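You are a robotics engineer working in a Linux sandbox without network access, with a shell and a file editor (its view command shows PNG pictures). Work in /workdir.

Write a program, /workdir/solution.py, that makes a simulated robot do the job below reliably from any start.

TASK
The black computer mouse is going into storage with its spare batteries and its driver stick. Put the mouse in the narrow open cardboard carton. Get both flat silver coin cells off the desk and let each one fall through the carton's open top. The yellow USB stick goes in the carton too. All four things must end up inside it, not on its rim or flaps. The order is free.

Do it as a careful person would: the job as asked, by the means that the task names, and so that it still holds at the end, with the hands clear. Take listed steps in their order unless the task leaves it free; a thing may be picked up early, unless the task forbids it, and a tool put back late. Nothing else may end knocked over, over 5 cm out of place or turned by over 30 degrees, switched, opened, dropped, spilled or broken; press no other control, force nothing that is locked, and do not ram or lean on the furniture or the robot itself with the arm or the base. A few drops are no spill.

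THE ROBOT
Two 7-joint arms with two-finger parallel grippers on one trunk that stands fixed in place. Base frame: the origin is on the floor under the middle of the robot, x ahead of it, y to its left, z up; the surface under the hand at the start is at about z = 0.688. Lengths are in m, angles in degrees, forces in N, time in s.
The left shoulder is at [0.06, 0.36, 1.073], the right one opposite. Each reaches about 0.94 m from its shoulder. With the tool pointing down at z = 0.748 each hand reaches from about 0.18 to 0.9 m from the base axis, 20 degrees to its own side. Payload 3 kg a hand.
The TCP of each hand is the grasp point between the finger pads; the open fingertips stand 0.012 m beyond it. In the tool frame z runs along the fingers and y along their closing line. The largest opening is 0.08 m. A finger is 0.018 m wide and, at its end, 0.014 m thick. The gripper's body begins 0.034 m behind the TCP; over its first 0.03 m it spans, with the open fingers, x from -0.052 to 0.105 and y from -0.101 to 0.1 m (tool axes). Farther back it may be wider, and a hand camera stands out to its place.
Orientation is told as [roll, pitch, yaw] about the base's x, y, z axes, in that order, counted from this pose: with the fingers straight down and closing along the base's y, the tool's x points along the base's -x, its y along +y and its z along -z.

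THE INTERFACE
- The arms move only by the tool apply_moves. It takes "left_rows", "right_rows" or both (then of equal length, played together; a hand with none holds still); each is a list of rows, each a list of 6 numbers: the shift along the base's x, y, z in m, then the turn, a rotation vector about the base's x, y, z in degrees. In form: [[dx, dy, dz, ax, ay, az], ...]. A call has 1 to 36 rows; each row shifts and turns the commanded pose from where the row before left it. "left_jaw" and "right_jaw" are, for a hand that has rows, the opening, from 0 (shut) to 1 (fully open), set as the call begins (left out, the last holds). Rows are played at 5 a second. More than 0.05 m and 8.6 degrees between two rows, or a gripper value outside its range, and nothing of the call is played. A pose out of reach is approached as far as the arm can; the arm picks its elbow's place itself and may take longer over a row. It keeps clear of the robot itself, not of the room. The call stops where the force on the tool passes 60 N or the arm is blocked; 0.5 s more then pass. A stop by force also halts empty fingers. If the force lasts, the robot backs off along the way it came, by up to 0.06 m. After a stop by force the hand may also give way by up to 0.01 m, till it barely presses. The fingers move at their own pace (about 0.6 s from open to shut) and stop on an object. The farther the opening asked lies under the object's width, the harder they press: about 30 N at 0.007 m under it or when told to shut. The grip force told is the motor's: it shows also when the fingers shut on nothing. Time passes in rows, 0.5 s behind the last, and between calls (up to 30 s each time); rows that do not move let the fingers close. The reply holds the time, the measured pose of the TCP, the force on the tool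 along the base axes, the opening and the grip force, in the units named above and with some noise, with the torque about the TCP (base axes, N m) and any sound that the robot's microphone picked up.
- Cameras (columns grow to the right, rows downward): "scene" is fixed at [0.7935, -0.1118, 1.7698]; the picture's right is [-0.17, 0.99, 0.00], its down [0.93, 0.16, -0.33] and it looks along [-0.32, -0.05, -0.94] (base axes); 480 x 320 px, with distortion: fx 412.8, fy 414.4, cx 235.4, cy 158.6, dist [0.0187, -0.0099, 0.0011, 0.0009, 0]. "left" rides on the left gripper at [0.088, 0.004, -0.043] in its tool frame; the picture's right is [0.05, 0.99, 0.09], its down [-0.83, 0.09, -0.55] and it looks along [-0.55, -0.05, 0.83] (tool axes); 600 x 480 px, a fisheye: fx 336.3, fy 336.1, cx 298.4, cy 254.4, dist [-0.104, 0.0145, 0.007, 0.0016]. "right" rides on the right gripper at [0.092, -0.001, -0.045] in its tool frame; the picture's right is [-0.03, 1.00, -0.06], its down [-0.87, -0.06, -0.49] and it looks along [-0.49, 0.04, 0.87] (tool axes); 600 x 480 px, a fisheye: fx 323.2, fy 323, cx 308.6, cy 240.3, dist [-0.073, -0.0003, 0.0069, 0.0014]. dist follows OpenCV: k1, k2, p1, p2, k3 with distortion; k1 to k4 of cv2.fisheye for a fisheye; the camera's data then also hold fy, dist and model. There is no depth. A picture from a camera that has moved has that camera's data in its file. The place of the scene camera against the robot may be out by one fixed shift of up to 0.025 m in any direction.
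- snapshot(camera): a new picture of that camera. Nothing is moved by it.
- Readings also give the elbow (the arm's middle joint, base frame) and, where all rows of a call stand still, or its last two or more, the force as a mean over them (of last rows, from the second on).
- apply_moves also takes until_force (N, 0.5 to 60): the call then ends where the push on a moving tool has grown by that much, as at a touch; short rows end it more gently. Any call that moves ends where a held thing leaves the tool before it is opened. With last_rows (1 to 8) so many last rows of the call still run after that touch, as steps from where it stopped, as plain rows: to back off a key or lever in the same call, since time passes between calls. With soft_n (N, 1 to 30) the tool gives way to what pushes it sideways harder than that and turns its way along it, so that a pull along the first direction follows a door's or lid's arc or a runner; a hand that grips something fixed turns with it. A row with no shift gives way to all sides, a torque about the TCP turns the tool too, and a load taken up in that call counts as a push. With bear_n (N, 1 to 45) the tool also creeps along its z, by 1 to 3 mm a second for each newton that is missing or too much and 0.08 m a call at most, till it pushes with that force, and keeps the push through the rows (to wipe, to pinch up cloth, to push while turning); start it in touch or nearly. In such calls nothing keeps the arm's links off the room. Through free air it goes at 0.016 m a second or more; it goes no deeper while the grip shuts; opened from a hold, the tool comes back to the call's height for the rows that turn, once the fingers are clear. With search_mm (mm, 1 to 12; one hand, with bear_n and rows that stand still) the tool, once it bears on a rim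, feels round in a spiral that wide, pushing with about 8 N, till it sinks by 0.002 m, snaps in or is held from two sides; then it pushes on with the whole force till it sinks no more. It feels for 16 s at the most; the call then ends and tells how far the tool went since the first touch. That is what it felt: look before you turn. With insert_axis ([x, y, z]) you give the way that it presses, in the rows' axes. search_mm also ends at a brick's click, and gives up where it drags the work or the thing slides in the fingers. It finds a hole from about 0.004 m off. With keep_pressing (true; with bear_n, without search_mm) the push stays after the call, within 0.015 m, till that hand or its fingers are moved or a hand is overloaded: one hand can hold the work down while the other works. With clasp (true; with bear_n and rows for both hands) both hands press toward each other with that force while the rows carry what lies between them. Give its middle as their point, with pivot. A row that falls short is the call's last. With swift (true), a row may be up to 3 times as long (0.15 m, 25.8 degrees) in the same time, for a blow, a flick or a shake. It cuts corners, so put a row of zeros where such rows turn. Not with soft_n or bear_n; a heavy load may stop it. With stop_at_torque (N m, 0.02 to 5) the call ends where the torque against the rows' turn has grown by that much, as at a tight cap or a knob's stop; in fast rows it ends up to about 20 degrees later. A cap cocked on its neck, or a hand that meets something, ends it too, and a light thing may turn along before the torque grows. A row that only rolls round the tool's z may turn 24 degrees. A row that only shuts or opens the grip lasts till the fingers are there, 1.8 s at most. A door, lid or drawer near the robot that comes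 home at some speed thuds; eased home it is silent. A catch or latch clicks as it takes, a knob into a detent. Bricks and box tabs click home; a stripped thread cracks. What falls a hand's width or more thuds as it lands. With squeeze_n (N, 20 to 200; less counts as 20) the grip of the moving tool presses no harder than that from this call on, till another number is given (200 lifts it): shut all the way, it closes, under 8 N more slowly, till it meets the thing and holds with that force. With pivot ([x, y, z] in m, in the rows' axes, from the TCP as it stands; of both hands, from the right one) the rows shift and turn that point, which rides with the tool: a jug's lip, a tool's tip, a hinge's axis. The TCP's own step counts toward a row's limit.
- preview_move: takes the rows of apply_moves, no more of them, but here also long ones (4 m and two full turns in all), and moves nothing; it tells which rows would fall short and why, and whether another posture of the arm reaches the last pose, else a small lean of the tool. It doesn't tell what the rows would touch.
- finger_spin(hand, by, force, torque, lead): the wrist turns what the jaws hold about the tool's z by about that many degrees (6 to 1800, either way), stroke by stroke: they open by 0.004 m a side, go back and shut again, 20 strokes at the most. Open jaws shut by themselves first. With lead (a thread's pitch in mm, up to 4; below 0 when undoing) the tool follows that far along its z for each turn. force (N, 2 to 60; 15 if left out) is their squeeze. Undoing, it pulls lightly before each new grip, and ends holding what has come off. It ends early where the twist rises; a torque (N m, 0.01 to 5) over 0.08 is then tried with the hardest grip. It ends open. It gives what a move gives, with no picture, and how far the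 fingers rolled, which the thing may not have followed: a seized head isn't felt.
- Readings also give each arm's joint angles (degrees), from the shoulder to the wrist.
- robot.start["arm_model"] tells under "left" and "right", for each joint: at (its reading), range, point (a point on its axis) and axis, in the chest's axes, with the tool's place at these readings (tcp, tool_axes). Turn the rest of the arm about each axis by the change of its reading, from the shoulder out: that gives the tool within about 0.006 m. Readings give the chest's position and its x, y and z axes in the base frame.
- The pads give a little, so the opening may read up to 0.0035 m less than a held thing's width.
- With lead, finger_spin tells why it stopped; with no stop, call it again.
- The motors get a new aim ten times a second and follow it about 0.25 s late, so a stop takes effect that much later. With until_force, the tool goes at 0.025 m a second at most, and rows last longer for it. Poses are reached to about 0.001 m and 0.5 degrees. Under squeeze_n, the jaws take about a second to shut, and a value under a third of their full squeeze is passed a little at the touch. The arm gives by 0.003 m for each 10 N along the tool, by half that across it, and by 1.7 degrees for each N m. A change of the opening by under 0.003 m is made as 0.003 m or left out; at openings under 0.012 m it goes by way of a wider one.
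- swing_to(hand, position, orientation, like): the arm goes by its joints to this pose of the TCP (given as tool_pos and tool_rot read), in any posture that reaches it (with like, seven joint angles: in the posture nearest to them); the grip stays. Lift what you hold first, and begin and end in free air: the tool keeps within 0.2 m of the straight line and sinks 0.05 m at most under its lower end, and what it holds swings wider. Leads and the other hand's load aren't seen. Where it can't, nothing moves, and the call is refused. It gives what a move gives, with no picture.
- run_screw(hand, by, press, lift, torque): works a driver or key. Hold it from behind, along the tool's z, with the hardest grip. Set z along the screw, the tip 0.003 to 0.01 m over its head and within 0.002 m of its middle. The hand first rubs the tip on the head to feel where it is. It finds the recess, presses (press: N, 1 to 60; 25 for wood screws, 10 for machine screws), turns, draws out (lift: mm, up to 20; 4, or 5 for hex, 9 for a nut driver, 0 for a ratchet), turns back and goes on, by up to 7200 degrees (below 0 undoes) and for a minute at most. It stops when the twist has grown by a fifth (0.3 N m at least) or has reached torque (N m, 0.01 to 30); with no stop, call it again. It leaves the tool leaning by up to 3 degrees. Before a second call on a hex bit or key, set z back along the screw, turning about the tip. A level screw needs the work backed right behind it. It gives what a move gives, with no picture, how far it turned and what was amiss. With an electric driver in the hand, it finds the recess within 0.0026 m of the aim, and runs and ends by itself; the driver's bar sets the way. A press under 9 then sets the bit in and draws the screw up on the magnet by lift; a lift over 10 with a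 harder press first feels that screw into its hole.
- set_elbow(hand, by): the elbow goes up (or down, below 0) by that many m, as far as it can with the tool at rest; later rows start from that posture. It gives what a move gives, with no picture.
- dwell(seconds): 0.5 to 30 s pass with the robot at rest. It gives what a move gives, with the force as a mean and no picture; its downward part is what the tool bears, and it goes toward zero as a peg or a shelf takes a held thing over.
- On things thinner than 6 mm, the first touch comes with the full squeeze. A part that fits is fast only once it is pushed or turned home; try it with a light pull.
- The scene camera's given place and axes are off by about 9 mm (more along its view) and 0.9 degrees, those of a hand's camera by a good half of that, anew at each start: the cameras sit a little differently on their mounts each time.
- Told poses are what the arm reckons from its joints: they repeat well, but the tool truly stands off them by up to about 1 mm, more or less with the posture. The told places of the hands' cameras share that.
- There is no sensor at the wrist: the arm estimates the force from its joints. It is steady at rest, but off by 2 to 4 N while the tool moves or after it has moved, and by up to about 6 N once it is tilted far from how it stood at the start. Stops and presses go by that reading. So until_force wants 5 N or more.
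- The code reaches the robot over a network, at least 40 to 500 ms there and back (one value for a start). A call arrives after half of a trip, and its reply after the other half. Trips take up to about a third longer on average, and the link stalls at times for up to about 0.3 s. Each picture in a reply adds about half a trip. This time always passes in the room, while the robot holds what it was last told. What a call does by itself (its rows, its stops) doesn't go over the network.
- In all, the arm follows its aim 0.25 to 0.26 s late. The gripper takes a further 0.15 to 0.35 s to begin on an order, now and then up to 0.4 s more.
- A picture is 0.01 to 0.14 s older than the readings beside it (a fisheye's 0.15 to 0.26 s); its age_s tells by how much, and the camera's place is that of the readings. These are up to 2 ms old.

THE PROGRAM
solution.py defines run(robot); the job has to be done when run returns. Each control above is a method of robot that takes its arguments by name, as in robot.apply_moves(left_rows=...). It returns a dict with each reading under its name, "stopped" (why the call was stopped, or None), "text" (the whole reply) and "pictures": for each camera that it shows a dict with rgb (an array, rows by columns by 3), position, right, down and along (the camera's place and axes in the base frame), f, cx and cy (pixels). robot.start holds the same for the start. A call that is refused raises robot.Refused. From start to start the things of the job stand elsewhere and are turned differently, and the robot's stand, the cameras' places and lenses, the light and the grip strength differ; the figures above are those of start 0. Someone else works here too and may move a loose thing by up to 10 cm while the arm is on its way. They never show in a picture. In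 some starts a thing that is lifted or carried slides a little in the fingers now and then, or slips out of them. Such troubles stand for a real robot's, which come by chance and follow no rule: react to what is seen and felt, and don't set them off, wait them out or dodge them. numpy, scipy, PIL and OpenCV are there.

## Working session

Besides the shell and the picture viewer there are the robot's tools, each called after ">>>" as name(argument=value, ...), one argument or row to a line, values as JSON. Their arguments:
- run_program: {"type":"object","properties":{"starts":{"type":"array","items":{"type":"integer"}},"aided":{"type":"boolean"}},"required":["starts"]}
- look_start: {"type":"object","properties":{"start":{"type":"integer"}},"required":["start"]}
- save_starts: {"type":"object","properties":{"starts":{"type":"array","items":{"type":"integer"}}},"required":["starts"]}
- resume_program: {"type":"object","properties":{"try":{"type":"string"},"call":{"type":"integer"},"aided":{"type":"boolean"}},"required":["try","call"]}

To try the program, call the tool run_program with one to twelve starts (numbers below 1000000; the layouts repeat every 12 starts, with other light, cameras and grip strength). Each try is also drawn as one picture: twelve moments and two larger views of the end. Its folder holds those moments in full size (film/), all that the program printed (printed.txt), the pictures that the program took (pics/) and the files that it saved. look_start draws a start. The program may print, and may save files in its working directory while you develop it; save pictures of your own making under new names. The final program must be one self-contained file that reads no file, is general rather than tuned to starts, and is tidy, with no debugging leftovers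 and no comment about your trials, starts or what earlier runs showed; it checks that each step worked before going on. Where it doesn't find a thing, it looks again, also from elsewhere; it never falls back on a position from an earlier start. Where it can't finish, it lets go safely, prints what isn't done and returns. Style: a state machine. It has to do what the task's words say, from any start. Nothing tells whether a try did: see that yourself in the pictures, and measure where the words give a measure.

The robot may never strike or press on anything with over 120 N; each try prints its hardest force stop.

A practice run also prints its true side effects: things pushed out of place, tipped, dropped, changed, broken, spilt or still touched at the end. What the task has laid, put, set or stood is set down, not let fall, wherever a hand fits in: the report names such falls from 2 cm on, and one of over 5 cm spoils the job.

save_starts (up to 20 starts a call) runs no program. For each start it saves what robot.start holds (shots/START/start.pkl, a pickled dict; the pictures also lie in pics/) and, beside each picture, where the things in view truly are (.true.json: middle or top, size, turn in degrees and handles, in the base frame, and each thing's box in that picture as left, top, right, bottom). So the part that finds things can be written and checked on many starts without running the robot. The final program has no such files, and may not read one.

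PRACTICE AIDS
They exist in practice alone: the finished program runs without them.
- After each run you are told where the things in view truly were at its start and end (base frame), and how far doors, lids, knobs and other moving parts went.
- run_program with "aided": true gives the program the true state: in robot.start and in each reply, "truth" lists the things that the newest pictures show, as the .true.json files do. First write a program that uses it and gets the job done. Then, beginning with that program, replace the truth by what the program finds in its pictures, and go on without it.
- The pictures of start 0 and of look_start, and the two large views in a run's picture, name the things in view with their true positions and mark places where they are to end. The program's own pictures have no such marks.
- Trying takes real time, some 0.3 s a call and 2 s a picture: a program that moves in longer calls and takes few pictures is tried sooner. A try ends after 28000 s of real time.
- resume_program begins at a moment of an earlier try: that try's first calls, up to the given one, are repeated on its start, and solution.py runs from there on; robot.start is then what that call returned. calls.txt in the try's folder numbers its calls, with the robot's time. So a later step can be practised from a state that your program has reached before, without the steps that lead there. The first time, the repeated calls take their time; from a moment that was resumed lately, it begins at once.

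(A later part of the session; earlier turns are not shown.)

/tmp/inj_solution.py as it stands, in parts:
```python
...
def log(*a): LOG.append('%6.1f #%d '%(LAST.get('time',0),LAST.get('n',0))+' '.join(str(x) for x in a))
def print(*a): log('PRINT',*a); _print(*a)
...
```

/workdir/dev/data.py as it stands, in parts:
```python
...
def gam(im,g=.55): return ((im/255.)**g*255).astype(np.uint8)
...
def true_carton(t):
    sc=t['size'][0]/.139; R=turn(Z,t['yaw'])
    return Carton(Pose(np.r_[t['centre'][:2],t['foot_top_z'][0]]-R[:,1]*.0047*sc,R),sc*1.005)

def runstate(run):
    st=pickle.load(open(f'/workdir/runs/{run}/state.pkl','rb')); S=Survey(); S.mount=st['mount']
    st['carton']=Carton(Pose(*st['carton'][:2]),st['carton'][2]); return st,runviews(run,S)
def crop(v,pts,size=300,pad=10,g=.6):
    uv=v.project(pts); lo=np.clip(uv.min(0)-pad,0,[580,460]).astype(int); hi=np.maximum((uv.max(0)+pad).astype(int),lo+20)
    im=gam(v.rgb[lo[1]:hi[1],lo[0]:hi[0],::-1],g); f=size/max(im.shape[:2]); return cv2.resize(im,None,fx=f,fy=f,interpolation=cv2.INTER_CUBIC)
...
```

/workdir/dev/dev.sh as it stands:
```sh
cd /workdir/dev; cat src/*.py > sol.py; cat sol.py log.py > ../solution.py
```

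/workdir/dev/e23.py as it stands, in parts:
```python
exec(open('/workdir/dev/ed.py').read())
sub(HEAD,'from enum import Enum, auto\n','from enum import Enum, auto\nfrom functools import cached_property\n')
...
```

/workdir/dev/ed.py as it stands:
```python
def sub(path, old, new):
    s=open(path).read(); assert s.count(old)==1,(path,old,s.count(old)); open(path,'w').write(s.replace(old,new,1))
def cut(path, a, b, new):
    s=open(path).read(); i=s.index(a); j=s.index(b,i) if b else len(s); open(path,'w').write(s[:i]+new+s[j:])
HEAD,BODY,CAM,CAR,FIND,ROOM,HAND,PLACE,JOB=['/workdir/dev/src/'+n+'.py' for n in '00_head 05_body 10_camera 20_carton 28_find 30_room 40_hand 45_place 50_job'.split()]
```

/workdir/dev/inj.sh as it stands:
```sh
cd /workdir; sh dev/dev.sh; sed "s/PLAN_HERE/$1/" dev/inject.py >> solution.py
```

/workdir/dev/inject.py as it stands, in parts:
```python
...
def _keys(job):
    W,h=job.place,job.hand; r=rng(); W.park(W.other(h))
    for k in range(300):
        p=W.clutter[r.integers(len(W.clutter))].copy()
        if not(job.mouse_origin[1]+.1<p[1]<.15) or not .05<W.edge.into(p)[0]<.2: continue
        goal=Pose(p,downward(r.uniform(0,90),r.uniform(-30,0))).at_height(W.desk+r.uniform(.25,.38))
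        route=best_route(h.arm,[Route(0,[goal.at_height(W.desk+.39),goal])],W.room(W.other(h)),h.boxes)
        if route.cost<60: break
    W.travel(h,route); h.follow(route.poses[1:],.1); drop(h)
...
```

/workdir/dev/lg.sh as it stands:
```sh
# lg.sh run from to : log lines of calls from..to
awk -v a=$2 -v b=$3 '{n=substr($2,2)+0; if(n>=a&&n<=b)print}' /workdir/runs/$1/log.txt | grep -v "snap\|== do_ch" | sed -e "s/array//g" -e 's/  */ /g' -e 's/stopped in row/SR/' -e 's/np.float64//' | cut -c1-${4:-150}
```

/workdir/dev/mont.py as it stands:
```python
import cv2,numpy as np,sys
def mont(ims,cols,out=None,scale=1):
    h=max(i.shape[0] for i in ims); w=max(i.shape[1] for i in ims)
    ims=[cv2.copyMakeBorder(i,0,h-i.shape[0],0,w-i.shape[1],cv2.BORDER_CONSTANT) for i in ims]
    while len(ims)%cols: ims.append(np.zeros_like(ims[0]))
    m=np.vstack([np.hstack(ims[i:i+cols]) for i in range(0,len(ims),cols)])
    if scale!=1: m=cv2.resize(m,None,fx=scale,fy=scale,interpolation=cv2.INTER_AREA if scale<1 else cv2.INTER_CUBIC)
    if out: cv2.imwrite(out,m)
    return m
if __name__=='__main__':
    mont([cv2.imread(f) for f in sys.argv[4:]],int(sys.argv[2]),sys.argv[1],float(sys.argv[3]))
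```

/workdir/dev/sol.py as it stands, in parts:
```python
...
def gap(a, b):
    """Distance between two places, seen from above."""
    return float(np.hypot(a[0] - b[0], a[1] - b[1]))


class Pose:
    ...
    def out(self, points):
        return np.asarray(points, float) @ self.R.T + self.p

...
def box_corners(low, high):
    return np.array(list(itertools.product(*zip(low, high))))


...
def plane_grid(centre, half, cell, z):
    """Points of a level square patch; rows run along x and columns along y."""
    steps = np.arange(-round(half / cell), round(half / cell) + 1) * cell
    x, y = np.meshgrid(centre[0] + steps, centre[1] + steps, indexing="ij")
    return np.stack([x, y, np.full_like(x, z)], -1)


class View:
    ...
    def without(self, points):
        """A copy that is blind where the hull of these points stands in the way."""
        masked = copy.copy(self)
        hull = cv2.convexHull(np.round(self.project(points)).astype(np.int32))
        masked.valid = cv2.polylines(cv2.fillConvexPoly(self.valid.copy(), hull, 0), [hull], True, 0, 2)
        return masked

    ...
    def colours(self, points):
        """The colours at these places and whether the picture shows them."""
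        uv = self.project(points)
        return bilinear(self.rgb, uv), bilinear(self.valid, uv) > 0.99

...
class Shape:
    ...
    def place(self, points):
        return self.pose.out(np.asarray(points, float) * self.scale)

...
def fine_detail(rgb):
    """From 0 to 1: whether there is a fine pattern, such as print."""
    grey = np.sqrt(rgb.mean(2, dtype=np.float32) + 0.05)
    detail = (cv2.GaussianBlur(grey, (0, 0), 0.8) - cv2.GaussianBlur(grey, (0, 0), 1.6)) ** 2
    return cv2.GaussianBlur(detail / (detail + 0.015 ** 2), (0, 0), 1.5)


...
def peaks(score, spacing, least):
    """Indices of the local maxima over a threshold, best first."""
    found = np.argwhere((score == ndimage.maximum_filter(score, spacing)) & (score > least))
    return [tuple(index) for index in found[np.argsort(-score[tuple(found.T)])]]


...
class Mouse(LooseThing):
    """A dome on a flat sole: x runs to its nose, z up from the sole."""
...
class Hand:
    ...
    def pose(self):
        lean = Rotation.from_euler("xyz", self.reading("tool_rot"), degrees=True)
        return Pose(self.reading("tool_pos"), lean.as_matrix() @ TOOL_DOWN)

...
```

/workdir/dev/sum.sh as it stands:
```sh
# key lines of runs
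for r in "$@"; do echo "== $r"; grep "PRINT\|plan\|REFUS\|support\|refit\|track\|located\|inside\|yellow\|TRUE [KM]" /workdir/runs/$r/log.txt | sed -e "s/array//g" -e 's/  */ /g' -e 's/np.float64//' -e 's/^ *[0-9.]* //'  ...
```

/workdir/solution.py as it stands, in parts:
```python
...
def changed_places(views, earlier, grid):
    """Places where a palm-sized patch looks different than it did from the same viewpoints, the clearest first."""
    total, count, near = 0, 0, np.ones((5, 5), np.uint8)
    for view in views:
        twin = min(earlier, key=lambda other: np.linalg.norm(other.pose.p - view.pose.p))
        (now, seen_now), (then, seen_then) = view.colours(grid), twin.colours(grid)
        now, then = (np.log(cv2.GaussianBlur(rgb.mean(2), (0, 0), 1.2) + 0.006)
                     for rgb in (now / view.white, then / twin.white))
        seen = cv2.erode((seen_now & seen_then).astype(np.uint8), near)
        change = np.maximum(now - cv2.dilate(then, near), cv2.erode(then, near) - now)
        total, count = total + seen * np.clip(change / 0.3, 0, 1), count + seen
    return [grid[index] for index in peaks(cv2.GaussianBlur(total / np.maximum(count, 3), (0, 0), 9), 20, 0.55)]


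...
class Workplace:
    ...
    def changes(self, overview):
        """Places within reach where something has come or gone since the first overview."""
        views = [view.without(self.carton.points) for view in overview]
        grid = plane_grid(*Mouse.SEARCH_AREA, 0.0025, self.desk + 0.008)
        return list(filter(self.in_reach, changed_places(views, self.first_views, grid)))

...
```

```bash
cd /workdir/dev && cat > t23.py <<'EOF'
# change detection benchmark
from data import *
from multiprocessing import Pool
cv2.setNumThreads(1)
def maps(views,earlier,grid):
    A=B=N=0; near=np.ones((5,5),np.uint8)
    for view in views:
        twin=min(earlier,key=lambda o:np.linalg.norm(o.pose.p-view.pose.p))
        (now,sn),(then,st)=view.colours(grid),twin.colours(grid); now,then=now/view.white,then/twin.white
        lost=cv2.GaussianBlur(fine_detail(then)-fine_detail(now),(0,0),2)
        a,b=(np.log(cv2.GaussianBlur(x.mean(2),(0,0),1.2)+.006) for x in(now,then))
        seen=cv2.erode((sn&st).astype(np.uint8),near); ch=np.maximum(a-cv2.dilate(b,near),cv2.erode(b,near)-a)
        A=A+seen*np.clip(ch/.3,0,1); B=B+seen*np.clip(np.maximum(ch/.3,lost/.2),0,1); N=N+seen
    return [cv2.GaussianBlur(x/np.maximum(N,3),(0,0),9) for x in(A,B)]
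def job(run):
    L=open(f'/workdir/runs/{run}/log.txt').read().split('\n'); N=lambda l:int(l.split()[1][1:]); st,V=runstate(run); out=[]
    slip=[N(l) for l in L if 'mouse slipped' in l]
    for n in sorted({min([N(l) for l in L if '== do_search' in l and N(l)>s],default=0) for s in slip}-{0}):
        K=true_carton([v.T['open game pad carton'] for v in V if v.r['n']<=n and 'open game pad carton' in v.T][-1])
        ov=[v.without(K.points) for v in V if v.r['n']>n][:8]; first=[v.without(K.points) for v in V[:10]]
        t=[v.T['mouse'] for v in ov if 'mouse' in v.T][-1]; o=[v.T['mouse'] for v in first if 'mouse' in v.T][-1]
        g=plane_grid(*Mouse.SEARCH_AREA,.0025,st['desk']+.015); s=f"{run} h{t['centre'][2]-st['desk']:.3f}"
        for m in maps(ov,first,g):
            P=[(m[i],gap(g[i],t['centre'])) for i in peaks(m,20,.1) if gap(g[i],o['centre'])>.06 and g[i][0]>.22 and min(gap(g[i],(.06,.36)),gap(g[i],(.06,-.36)))<.95]
            s+=' | T %.2f d%.3f F %.2f'%(*max([p for p in P if p[1]<.06],default=(0,0)),max([p[0] for p in P if p[1]>=.06],default=0))
        out.append(s)
    return '\n'.join(out)
with Pool(2) as p: print('\n'.join(p.map(job,['020_start7','022_start27','024_start27','024_start28','024_start7','026_start48','026_start52','026_start53','026_start58','025_start53'])))
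EOF
python3 t23.py
```

```text
020_start7 h0.019 | T 0.88 d0.024 F 0.64 | T 0.88 d0.024 F 0.80
022_start27 h0.021 | T 0.91 d0.022 F 0.23 | T 0.91 d0.022 F 0.69
024_start27 h0.021 | T 0.91 d0.022 F 0.23 | T 0.91 d0.022 F 0.70
024_start28 h0.021 | T 0.91 d0.024 F 0.26 | T 0.92 d0.023 F 0.67
024_start28 h0.057 | T 0.00 d0.000 F 0.24 | T 0.00 d0.000 F 0.65
024_start7 h0.019 | T 0.90 d0.028 F 0.00 | T 0.91 d0.030 F 0.11
024_start7 h0.019 | T 0.87 d0.021 F 0.00 | T 0.88 d0.024 F 0.13
026_start48 h0.049 | T 0.67 d0.014 F 0.19 | T 0.84 d0.004 F 0.59
026_start52 h0.056 | T 0.51 d0.014 F 0.23 | T 0.94 d0.007 F 0.66
026_start53 h0.051 | T 0.50 d0.019 F 0.21 | T 0.91 d0.016 F 0.64
026_start58 h0.050 | T 0.58 d0.015 F 0.15 | T 0.86 d0.026 F 0.64
025_start53 h-0.709 | T 0.00 d0.000 F 0.22 | T 0.00 d0.000 F 0.64
```

```bash
cd /workdir && python3 - <<'EOF'
exec(open('/workdir/dev/ed.py').read())
sub(FIND,'(0, 0), 9), 20, 0.55)]','(0, 0), 9), 20, 0.4)]')
sub(PLACE,'0.0025, self.desk + 0.008)','0.0025, self.desk + 0.015)')
sub('dev/inject.py','job.mouse_origin','W.mouse_origin')
EOF
sh dev/inj.sh "['keys','lift']"; python3 -c "import ast;ast.parse(open('solution.py').read())"
```

```text
(no output)
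```

>>> run_program(
  starts=[48,52,51,55],
  aided=true,
)

```text
start 48: the program ran to its end; ended at 570 s after 349 calls; force stops 0; side effects: none; picture: runs/027_start48/film.png
truly, at the start (base frame, m): mouse middle [0.517, -0.54, 0.709], turned -86.0 degrees; open game pad carton middle [0.673, 0.11, 0.787], turned 178.0 degrees; old coin cell middle [0.497, 0.098, 0.692], turned 3.0 degrees; coin cell middle [0.57, 0.117, 0.692], turned 112.0 degrees; usb stick middle [0.577, -0.029, 0.695], turned -53.0 degrees; front keyboard space key middle [0.514, -0.256, 0.716], slid to -0.0 (shut 0.0, open 0.003); front keyboard b key middle [0.531, -0.252, 0.715], slid to -0.0 (shut 0.0, open 0.003); front keyboard v key middle [0.53, -0.235, 0.715], slid to -0.0 (shut 0.0, open 0.003); front keyboard n key middle [0.532, -0.27, 0.715], slid to -0.0 (shut 0.0, open 0.003); front keyboard c key middle [0.529, -0.217, 0.715], slid to -0.0 (shut 0.0, open 0.003); front keyboard m key middle [0.533, -0.288, 0.715], slid to -0.0 (shut 0.0, open 0.003); front keyboard g key middle [0.548, -0.243, 0.715], slid to -0.0 (shut 0.0, open 0.003); front keyboard h key middle [0.549, -0.26, 0.715], slid to -0.0 (shut 0.0, open 0.003); front keyboard f key middle [0.547, -0.225, 0.715], slid to -0.0 (shut 0.0, open 0.003); front keyboard left alt key middle [0.51, -0.19, 0.716], slid to -0.0 (shut 0.0, open 0.003); front keyboard x key middle [0.528, -0.2, 0.715], slid to -0.0 (shut 0.0, open 0.003)
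truly, at the end (base frame, m): mouse middle [0.696, 0.1, 0.742], turned -4.0 degrees; open game pad carton middle [0.673, 0.11, 0.787], turned 178.0 degrees; usb stick middle [0.673, 0.091, 0.701], turned 88.0 degrees; microphone middle [0.442, -0.654, 0.859], turned to -0.1 degrees (shut -20.0, open 30.0); front keyboard right control key middle [0.521, -0.388, 0.716], slid to -0.0 (shut 0.0, open 0.003); front keyboard left arrow key middle [0.523, -0.412, 0.716], slid to -0.0 (shut 0.0, open 0.003); front keyboard menu key middle [0.52, -0.366, 0.716], slid to -0.0 (shut 0.0, open 0.003); front keyboard down arrow key middle [0.524, -0.43, 0.716], slid to -0.0 (shut 0.0, open 0.003); front keyboard function key middle [0.519, -0.344, 0.716], slid to -0.0 (shut 0.0, open 0.003); front keyboard right arrow key middle [0.525, -0.447, 0.716], slid to -0.0 (shut 0.0, open 0.003); front keyboard right shift key middle [0.538, -0.374, 0.716], slid to -0.0 (shut 0.0, open 0.003); front keyboard right alt key middle [0.518, -0.322, 0.716], slid to -0.0 (shut 0.0, open 0.003); front keyboard up arrow key middle [0.541, -0.429, 0.715], slid to -0.0 (shut 0.0, open 0.003); front keyboard slash key middle [0.536, -0.341, 0.715], slid to -0.0 (shut 0.0, open 0.003); front keyboard enter key middle [0.556, -0.377, 0.715], slid to -0.0 (shut 0.0, open 0.003); front keyboard dot key middle [0.535, -0.323, 0.715], slid to -0.0 (shut 0.0, open 0.003)
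truly, parts that move: front keyboard space key slides from 0 (shut) to 3 (open) mm: -0 at the start, -0 to -0 on the way, -0 at the end; front keyboard b key slides from 0 (shut) to 3 (open) mm: -0 at the start, -0 to -0 on the way, -0 at the end; front keyboard v key slides from 0 (shut) to 3 (open) mm: -0 at the start, -0 to -0 on the way, -0 at the end; front keyboard n key slides from 0 (shut) to 3 (open) mm: -0 at the start, -0 to -0 on the way, -0 at the end; front keyboard c key slides from 0 (shut) to 3 (open) mm: -0 at the start, -0 to -0 on the way, -0 at the end; front keyboard m key slides from 0 (shut) to 3 (open) mm: -0 at the start, -0 to -0 on the way, -0 at the end; front keyboard g key slides from 0 (shut) to 3 (open) mm: -0 at the start, -0 to -0 on the way, -0 at the end; front keyboard h key slides from 0 (shut) to 3 (open) mm: -0 at the start, -0 to -0 on the way, -0 at the end
pick: the coin cell is no longer where it was
hand_over: the mouse slipped out of the fingers
pick: the mouse slipped out of the fingers

start 52: the program ran to its end; ended at 661 s after 399 calls; force stops 0; side effects: none; picture: runs/027_start52/film.png
truly, at the start (base frame, m): mouse middle [0.564, -0.567, 0.816], turned -82.0 degrees; open game pad carton middle [0.779, 0.244, 0.906], turned 67.0 degrees; old coin cell middle [0.567, 0.17, 0.796], turned -98.0 degrees; coin cell middle [0.502, 0.194, 0.796], turned 144.0 degrees; usb stick middle [0.589, 0.028, 0.799], turned -171.0 degrees
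truly, at the end (base frame, m): mouse middle [0.775, 0.252, 0.854], turned -111.0 degrees; open game pad carton middle [0.779, 0.245, 0.906], turned 67.0 degrees; microphone middle [0.487, -0.705, 0.99], turned to -0.0 degrees (shut -20.0, open 30.0)
truly, parts that move: microphone gain knob turns from 0 (shut) to 240 (open) degrees: 0 at the start, 0 to 0 on the way, 0 at the end; microphone turns from -20 (shut) to 30 (open) degrees: -0 at the start, -0 to -0 on the way, -0 at the end; microphone mute button slides from 0 (shut) to 2 (open) mm: -0 at the start, -0 to -0 on the way, -0 at the end; microphone light button slides from 0 (shut) to 2 (open) mm: -0 at the start, -0 to -0 on the way, -0 at the end; battery tester test button slides from 0 (shut) to 2 (open) mm: -0 at the start, -0 to -0 on the way, -0 at the end; rear keyboard left control key slides from 0 (shut) to 4 (open) mm: -0 at the start, -0 to -0 on the way, -0 at the end; rear keyboard left shift key slides from 0 (shut) to 4 (open) mm: -0 at the start, -0 to -0 on the way, -0 at the end; front keyboard escape key slides from 0 (shut) to 4 (open) mm: -0 at the start, -0 to -0 on the way, -0 at the end
pick: the coin cell is no longer where it was
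One USB stick fell at the carton's mouth and is nowhere outside: it is taken to be inside.
hand_over: the mouse slipped out of the fingers
pick: the mouse slipped out of the fingers

start 51: the program ran to its end; ended at 1283 s after 691 calls; force stops 0; side effects: none; picture: runs/027_start51/film.png
truly, at the start (base frame, m): mouse middle [0.519, -0.33, 0.805], turned -77.0 degrees; open game pad carton middle [0.69, 0.49, 0.892], turned 87.0 degrees; old coin cell middle [0.423, 0.28, 0.786], turned -80.0 degrees; coin cell middle [0.427, 0.21, 0.786], turned 10.0 degrees; usb stick middle [0.493, 0.266, 0.788], turned 123.0 degrees; front keyboard space key middle [0.466, -0.011, 0.812], slid to -0.0 (shut 0.0, open 0.004); front keyboard b key middle [0.485, -0.004, 0.812], slid to -0.0 (shut 0.0, open 0.004); front keyboard v key middle [0.48, 0.015, 0.812], slid to -0.0 (shut 0.0, open 0.004); front keyboard n key middle [0.489, -0.024, 0.812], slid to -0.0 (shut 0.0, open 0.004); front keyboard g key middle [0.502, 0.01, 0.812], slid to -0.0 (shut 0.0, open 0.004); front keyboard h key middle [0.506, -0.01, 0.812], slid to -0.0 (shut 0.0, open 0.004); front keyboard f key middle [0.498, 0.029, 0.812], slid to -0.0 (shut 0.0, open 0.004); front keyboard j key middle [0.511, -0.029, 0.812], slid to -0.0 (shut 0.0, open 0.004); front keyboard y key middle [0.525, -0.001, 0.812], slid to -0.0 (shut 0.0, open 0.004); front keyboard t key middle [0.521, 0.019, 0.812], slid to -0.0 (shut 0.0, open 0.004); front keyboard c key middle [0.476, 0.035, 0.812], slid to -0.0 (shut 0.0, open 0.004)
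truly, at the end (base frame, m): mouse middle [0.689, 0.505, 0.818], turned 165.0 degrees; open game pad carton middle [0.691, 0.492, 0.892], turned 87.0 degrees; usb stick middle [0.688, 0.436, 0.792], turned 113.0 degrees; microphone gain knob middle [0.455, -0.475, 1.024], turned to 0.0 degrees (shut 0.0, open 240.0); microphone middle [0.454, -0.47, 0.975], turned to -0.0 degrees (shut -20.0, open 30.0); microphone light button middle [0.424, -0.514, 0.972], slid to -0.0 (shut 0.0, open 0.002); microphone mute button middle [0.429, -0.53, 0.975], slid to -0.0 (shut 0.0, open 0.002); headphones middle [0.488, -0.553, 0.889], turned -100.0 degrees; microphone arm upper link middle [0.612, -0.663, 0.961], turned to 0.0 degrees (shut -5.0, open 70.0); coiled usb lead middle [0.611, -0.672, 0.928], turned -85.0 degrees
truly, parts that move: front keyboard space key slides from 0 (shut) to 4 (open) mm: -0 at the start, -0 to -0 on the way, -0 at the end; front keyboard b key slides from 0 (shut) to 4 (open) mm: -0 at the start, -0 to -0 on the way, -0 at the end; front keyboard v key slides from 0 (shut) to 4 (open) mm: -0 at the start, -0 to -0 on the way, -0 at the end; front keyboard n key slides from 0 (shut) to 4 (open) mm: -0 at the start, -0 to -0 on the way, -0 at the end; front keyboard g key slides from 0 (shut) to 4 (open) mm: -0 at the start, -0 to -0 on the way, -0 at the end; front keyboard h key slides from 0 (shut) to 4 (open) mm: -0 at the start, -0 to -0 on the way, -0 at the end; front keyboard f key slides from 0 (shut) to 4 (open) mm: -0 at the start, -0 to -0 on the way, -0 at the end; front keyboard j key slides from 0 (shut) to 4 (open) mm: -0 at the start, -0 to -0 on the way, -0 at the end
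pick: the coin cell is no longer where it was
hand_over: the mouse slipped out of the fingers
pick: the mouse slipped out of the fingers
pick: the carton is no longer where it was
inspect: the way of the left hand is not free
inspect: the way of the left hand is not free
inspect: the way of the left hand is not free

start 55: the program ran to its end; ended at 732 s after 385 calls; force stops 0; side effects: none; picture: runs/027_start55/film.png
truly, at the start (base frame, m): mouse middle [0.599, -0.653, 0.797], turned -82.0 degrees; open game pad carton middle [0.867, -0.008, 0.883], turned -14.0 degrees; old coin cell middle [0.608, 0.098, 0.778], turned -44.0 degrees; coin cell middle [0.632, -0.012, 0.778], turned 10.0 degrees; usb stick middle [0.646, -0.072, 0.781], turned 2.0 degrees; front keyboard left alt key middle [0.566, -0.262, 0.804], slid to -0.0 (shut 0.0, open 0.004); front keyboard system key middle [0.563, -0.237, 0.804], slid to -0.0 (shut 0.0, open 0.004); front keyboard left control key middle [0.559, -0.213, 0.804], slid to -0.0 (shut 0.0, open 0.004); front keyboard z key middle [0.584, -0.252, 0.804], slid to -0.0 (shut 0.0, open 0.004); front keyboard x key middle [0.587, -0.271, 0.804], slid to -0.0 (shut 0.0, open 0.004); front keyboard c key middle [0.589, -0.291, 0.804], slid to -0.0 (shut 0.0, open 0.004); front keyboard space key middle [0.575, -0.335, 0.805], slid to -0.0 (shut 0.0, open 0.004); front keyboard left shift key middle [0.58, -0.22, 0.804], slid to -0.0 (shut 0.0, open 0.004); front keyboard v key middle [0.592, -0.311, 0.804], slid to -0.0 (shut 0.0, open 0.004); front keyboard s key middle [0.605, -0.259, 0.804], slid to -0.0 (shut 0.0, open 0.004); front keyboard b key middle [0.594, -0.33, 0.804], slid to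 -0.0 (shut 0.0, open 0.004)
truly, at the end (base frame, m): mouse middle [0.876, -0.008, 0.83], turned 165.0 degrees; open game pad carton middle [0.868, -0.011, 0.883], turned -15.0 degrees; old coin cell middle [0.804, 0.007, 0.782], turned 151.0 degrees; coin cell middle [0.79, -0.017, 0.791], turned -114.0 degrees
truly, parts that move: front keyboard left alt key slides from 0 (shut) to 4 (open) mm: -0 at the start, -0 to -0 on the way, -0 at the end; front keyboard system key slides from 0 (shut) to 4 (open) mm: -0 at the start, -0 to -0 on the way, -0 at the end; front keyboard left control key slides from 0 (shut) to 4 (open) mm: -0 at the start, -0 to -0 on the way, -0 at the end; front keyboard z key slides from 0 (shut) to 4 (open) mm: -0 at the start, -0 to -0 on the way, -0 at the end; front keyboard x key slides from 0 (shut) to 4 (open) mm: -0 at the start, -0 to -0 on the way, -0 at the end; front keyboard c key slides from 0 (shut) to 4 (open) mm: -0 at the start, -0 to -0 on the way, -0 at the end; front keyboard space key slides from 0 (shut) to 4 (open) mm: -0 at the start, -0 to -0 on the way, -0 at the end; front keyboard left shift key slides from 0 (shut) to 4 (open) mm: -0 at the start, -0 to -0 on the way, -0 at the end
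One USB stick fell at the carton's mouth and is nowhere outside: it is taken to be inside.
hand_over: the mouse slipped out of the fingers
pick: the mouse slipped out of the fingers
```

```bash
cd /workdir && grep "PRINT\|TRUE [MK]\|== do_[sfn]\|INJECT\|find (.mouse\|plan\|support" runs/027_start51/log.txt | sed -e "s/array//g" -e 's/  */ /g' -e 's/^ *[0-9.]* //' | cut -c1-110 | sed -n '/INJECT drop/,$p' | head -48; grep -h " inside \|TRUE U" runs/027_start5[25]/log.txt | sed -e "s/array//g" -e 's/  */ /g' | cut -c1-70; cat > /tmp/v.py <<'EOF'
import sys; sys.path.insert(0,'/workdir/dev')
from data import *
ims=[]
for run in ('027_start52','027_start55','018_start4','027_start51'):
    st,V=runstate(run); ns=[int(l.split()[1][1:]) for l in open(f'/workdir/runs/{run}/log.txt') if ' inside ' in l and 'PRINT' not in l]
    for n in ns[2:4]:
        v=[v for v in V if v.r['n']==n][0]; ims.append(crop(v,st['carton'].place(box_corners((-.06,-.035,0),(.06,.035,.05))),300,5))
mont(ims,4,'/tmp/a.png',1)
EOF
python3 /tmp/v.py
```

```text
#226 INJECT drop
#227 TRUE M [0.512, 0.077, 0.839] -31.0 1
#228 PRINT hand_over: the mouse slipped out of the fingers
#249 > find ('mouse', []) 6.3s
#249 > find ('mouse_faint', [([0.5138, 0.0756], 59, 0.46)]) 7.8s
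#249 > plan (8, '[0.526, 0.095, 0.844][0, 1, 59]', 0.08, [45, 18, 0, 78, -1, 85, -14]) 0.1s
#254 carton support [0.39]
#257 carton support [0.43]
#266 INJECT drop
#267 TRUE M [0.512, 0.081, 0.839] -34.0 1
#268 PRINT pick: the mouse slipped out of the fingers
#288 > find ('mouse', []) 6.4s
#288 > find ('mouse_faint', [([0.5139, 0.08], 56, 0.46)]) 8.4s
#288 > plan (10, '[0.526, 0.098, 0.844][0, -1, 56]', 0.08, [45, 17, 0, 80, 0, 83, -11]) 0.1s
#293 carton support [0.42]
#296 carton support [0.4]
#319 TRUE M [0.499, 0.27, 0.92] -3.0 94 ('left', ([-5., 0., 50.]), ([34., 0., 46.])) ('right', ([25., 0., 5.])
#327 > plan (158, '[0.699, 0.487, 0.967][0, -1, 177]', 0.066, [-11, 19, 0, 84, 0, 79, -194]) 0.3s
#333 carton support [0.03 0.29]
#334 TRUE M [0.74, 0.483, 0.928] -97.0 156 ('left', ([33., 0., 45.]), ([42., 1., 40.]))
#337 carton support [0.31]
#338 TRUE M [0.807, 0.484, 0.802] -79.0 0
#344 == do_search
#392 > find ('mouse', []) 7.6s
#414 > find ('mouse', []) 1.1s
#414 > find ('mouse_faint', [([0.807, 0.4832], 10, 0.5), ([0.8072, 0.4831], 10, 0.5), ([0.8066, 0.4853], 11, 0
#414 > plan (258, '[0.829, 0.487, 0.81][0, 8, -170]', 0.08, [11, 45, -36, 42, 26, 90, -183]) 0.1s
#421 carton support [0.29 0.14]
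#424 carton support [0.11]
#424 PRINT pick: the carton is no longer where it was
#425 == do_find_carton
#464 PRINT inspect: the way of the left hand is not free
#483 PRINT inspect: the way of the left hand is not free
#502 PRINT inspect: the way of the left hand is not free
#502 == do_search
#553 > find ('mouse', []) 7.2s
#573 > find ('mouse', [([0.6302, 0.3182], 88, 0.55)]) 1.3s
#573 > find ('mouse_faint', [([0.8083, 0.4832], 10, 0.54), ([0.8067, 0.4832], 10, 0.46)]) 8.1s
#573 > plan (268, '[0.83, 0.487, 0.81][0, 8, -170]', 0.08, [10, 46, -36, 40, 26, 91, -182]) 0.1s
#580 carton support [0.26 0.37]
#583 carton support [0.37]
#591 == do_set_down
#591 > plan (10, '[0.527, 0.26, 0.812][0, 9, -180]', 0.078, [13, -17, 0, 138, -3, 51, -166]) 0.1s
#631 > find ('mouse', []) 5.3s
#631 > find ('mouse_faint', [([0.5056, 0.2602], -1, 0.65), ([0.5057, 0.2603], -1, 0.63), ([0.5064, 0.2586], -8
#631 > plan (3, '[0.528, 0.26, 0.81][0, 0, -1]', 0.08, [51, 39, 0, 45, 0, 96, 52]) 0.1s
#636 carton support [0.36 0.52]
#639 carton support [0.52]
 0.0 #0 TRUE U [0.589, 0.028, 0.799] -171.0 90
 143.4 #79 inside 1 [0.001 0. 0.651]
 237.0 #147 inside 2 [0.001 0.001 0.653]
 290.5 #183 TRUE U [0.767, 0.262, 0.803] 165.0 89
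 295.1 #187 inside 2 [0.005 0.102 0.668]
 655.5 #397 inside 0 [0.002 0.372 0.597]
 0.0 #0 TRUE U [0.646, -0.072, 0.781] 2.0 90
 158.7 #79 inside 1 [0. 0. 0.656]
 240.6 #125 inside 1 [0. 0.045 0.699]
 304.4 #162 TRUE U [0.883, 0.002, 0.783] 84.0 89
 317.1 #169 inside 2 [0.018 0.16 0.685]
 709.0 #374 TRUE U [0.884, 0.0, 0.783] 73.0 89
 724.6 #382 inside 1 [0.004 0.724 0.594]
```

View /tmp/a.png

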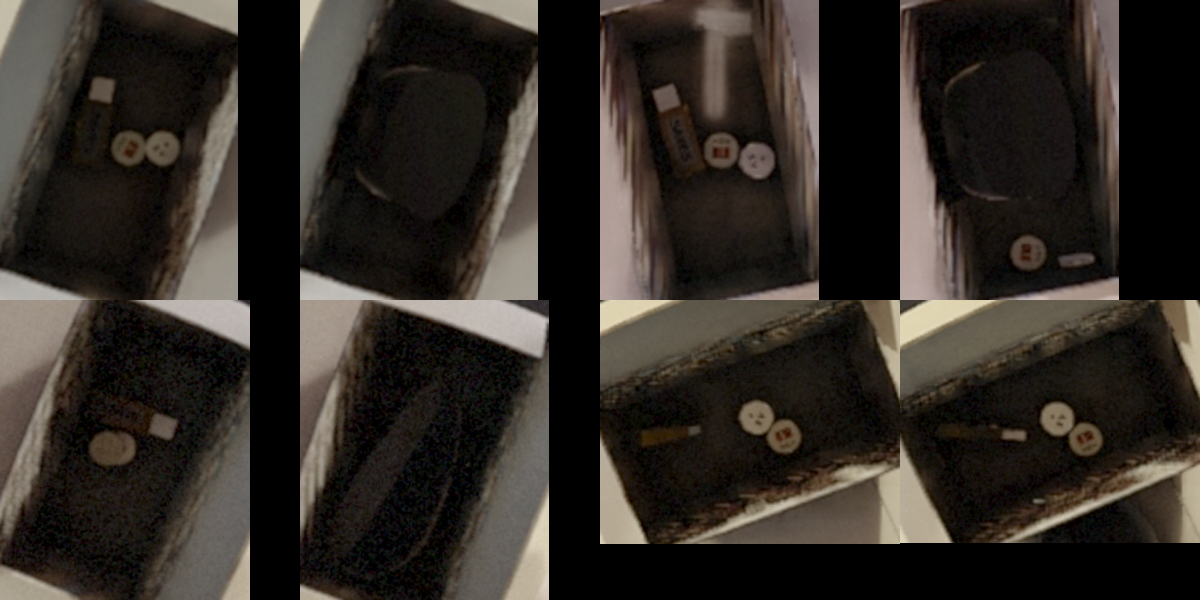

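```bash
cd /workdir && sh dev/lg.sh 027_start51 297 340 165; cat > /tmp/v.py <<'EOF'
import sys; sys.path.insert(0,'/workdir/dev')
from data import *
st,V=runstate('027_start51')
W=[v for v in V if 308<v.r['n']<=333]; print([(v.r['n'],v.hand) for v in W])
mont([gam(v.rgb[:,:,::-1]) for v in W[:6]],3,'/tmp/a.png',.7)
EOF
python3 /tmp/v.py
```

```text
 542.6 #298 track [0.5131 0.0815 0.8172] 56.5 0.65 0.19
 545.5 #299 apply r [0.5249, 0.0986, 0.8789] [0, -1, 56] w 0.0799 F [1.2, 0.5, 0.8] 
 546.7 #301 track [0.5124 0.0822 0.8175] 55.3 0.62 0.19
 550.3 #302 apply r [0.5257, 0.0999, 0.8435] [0, -1, 56] w 0.0799 F [1.0, 0.1, -1.6] 
 552.7 #303 apply r [0.526, 0.1002, 0.8449] [0, -1, 56] w 0.0581 F [1.4, 0.3, 0.4] 
 558.0 #304 apply r [0.525, 0.0974, 1.1832] [0, -1, 56] w 0.0581 F [2.1, 1.2, -1.9] 
 558.0 #304 == do_hand_over
 558.0 #304 meeting 48 0 0 [0.5 0.2789 0.1995] 90
 560.9 #305 swing r [0.4997, 0.1799, 1.1063] [0, -45, 90] w 0.0578 F [0.7, -1.6, -3.4] 
 563.0 #306 apply r [0.4997, 0.1802, 1.0475] [0, -45, 90] w 0.0578 F [1.7, -1.5, -1.3] 
 565.4 #307 apply r [0.4996, 0.257, 0.9702] [0, -45, 90] w 0.0578 F [-0.8, -0.2, -1.4] 
 567.9 #308 swing l [0.4603, 0.3676, 1.1679] [-12, -19, -36] w 0.0274 F [-0.2, 1.4, 2.0] 
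 570.3 #309 swing l [0.5004, 0.3353, 1.1067] [0, -45, -90] w 0.0274 F [0.6, 1.7, 0.8] 
 572.5 #310 apply l [0.5002, 0.3353, 1.0406] [0, -45, -90] w 0.0799 F [1.4, 1.5, 1.6] 
 574.2 #311 apply l [0.4994, 0.3142, 1.0189] [0, -45, -90] w 0.0799 F [2.1, 2.1, 1.9] 
 577.1 #315 refit [0.4988 0.2487 0.9478] 37 [20. -0. 34.] 0.57 12
 580.6 #316 apply l [0.5014, 0.3082, 0.9942] [-2, -53, -90] w 0.0799 F [1.5, 2.6, -0.3] 
 583.1 #317 apply l [0.5002, 0.2854, 0.9752] [-2, -53, -90] w 0.0799 F [3.4, 3.2, 0.9] 
 585.5 #318 apply l [0.5007, 0.2855, 0.975] [-2, -53, -90] w 0.0601 F [4.4, 2.1, 0.5] 
 587.8 #319 apply r [0.4995, 0.2568, 0.9704] [0, -45, 90] w 0.0799 F [0.1, -1.8, -0.7] 
 587.8 #319 TRUE M [0.499, 0.27, 0.92] -3.0 94 ('left', ([-5., 0., 50.]), ([34., 0., 46.])) ('right', ([25., 0., 5.]), ([26., 1., 45.]))
 591.0 #320 apply r [0.5, 0.1799, 1.107] [0, -45, 90] w 0.0799 F [-0.5, -1.2, -2.1] 
 594.1 #321 apply l [0.5, 0.3357, 1.1072] [0, -45, -90] w 0.0568 F [1.9, 1.5, -2.1] 
 597.1 #325 refit [0.4988 0.3118 1.0701] 43 [42. -1. 32.] 0.34 12
 597.1 #325 == do_release
 600.7 #326 swing r [0.4607, -0.1103, 1.1681] [3, -30, 78] w 0.0799 F [0.9, -0.8, -1.4] 
 602.8 #327 swing r [0.4201, -0.4006, 1.2285] [0, -15, 67] w 0.0799 F [0.8, 0.3, -1.7] 
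 602.8 #327 > plan (158, '[0.699, 0.487, 0.967][0, -1, 177]', 0.066, [-11, 19, 0, 84, 0, 79, -194]) 0.3s
 604.9 #328 swing l [0.6022, 0.4111, 1.1207] [16, -16, -139] w 0.0564 F [-0.9, 0.7, -0.7] 
 606.9 #329 swing l [0.7029, 0.4867, 1.1354] [0, -2, 177] w 0.0564 F [-1.9, 0.5, -0.9] 
 609.8 #333 carton support [0.03 0.29]
 609.8 #333 refit [0.7058 0.4877 1.0878] 73 [44. -1. 38.] 0.32 12
 618.7 #334 apply l [0.6992, 0.4864, 0.969] [0, -1, 177] w 0.0561 F [-0.4, 1.5, 1.9] 
 618.7 #334 TRUE M [0.74, 0.483, 0.928] -97.0 156 ('left', ([33., 0., 45.]), ([42., 1., 40.]))
 619.6 #335 apply l [0.6991, 0.4862, 0.969] [0, -1, 177] w 0.0561 F [-0.7, 1.5, 1.5] 
 620.9 #337 carton support [0.31]
 623.6 #338 apply l [0.6991, 0.4862, 0.969] [0, -1, 177] w 0.066 F [-1.1, 1.4, 1.7] ['heard: click, thud']
 623.6 #338 TRUE M [0.807, 0.484, 0.802] -79.0 0
 623.6 #338 TRUE O [0.715, 0.504, 0.787] -89.0 2
 623.6 #338 TRUE U [0.683, 0.445, 0.797] 179.0 89
 625.9 #339 apply l [0.7028, 0.4874, 1.1342] [0, -1, 177] w 0.066 F [-0.9, 0.2, -1.0] 
 625.9 #339 == do_verify
 628.3 #340 swing l [0.7195, 0.4759, 1.1044] [-7, -2, -132] w 0.066 F [-1.8, 0.9, -0.1] 
[(313, 'left'), (315, 'right'), (323, 'left'), (325, 'right'), (331, 'left'), (333, 'right')]
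```

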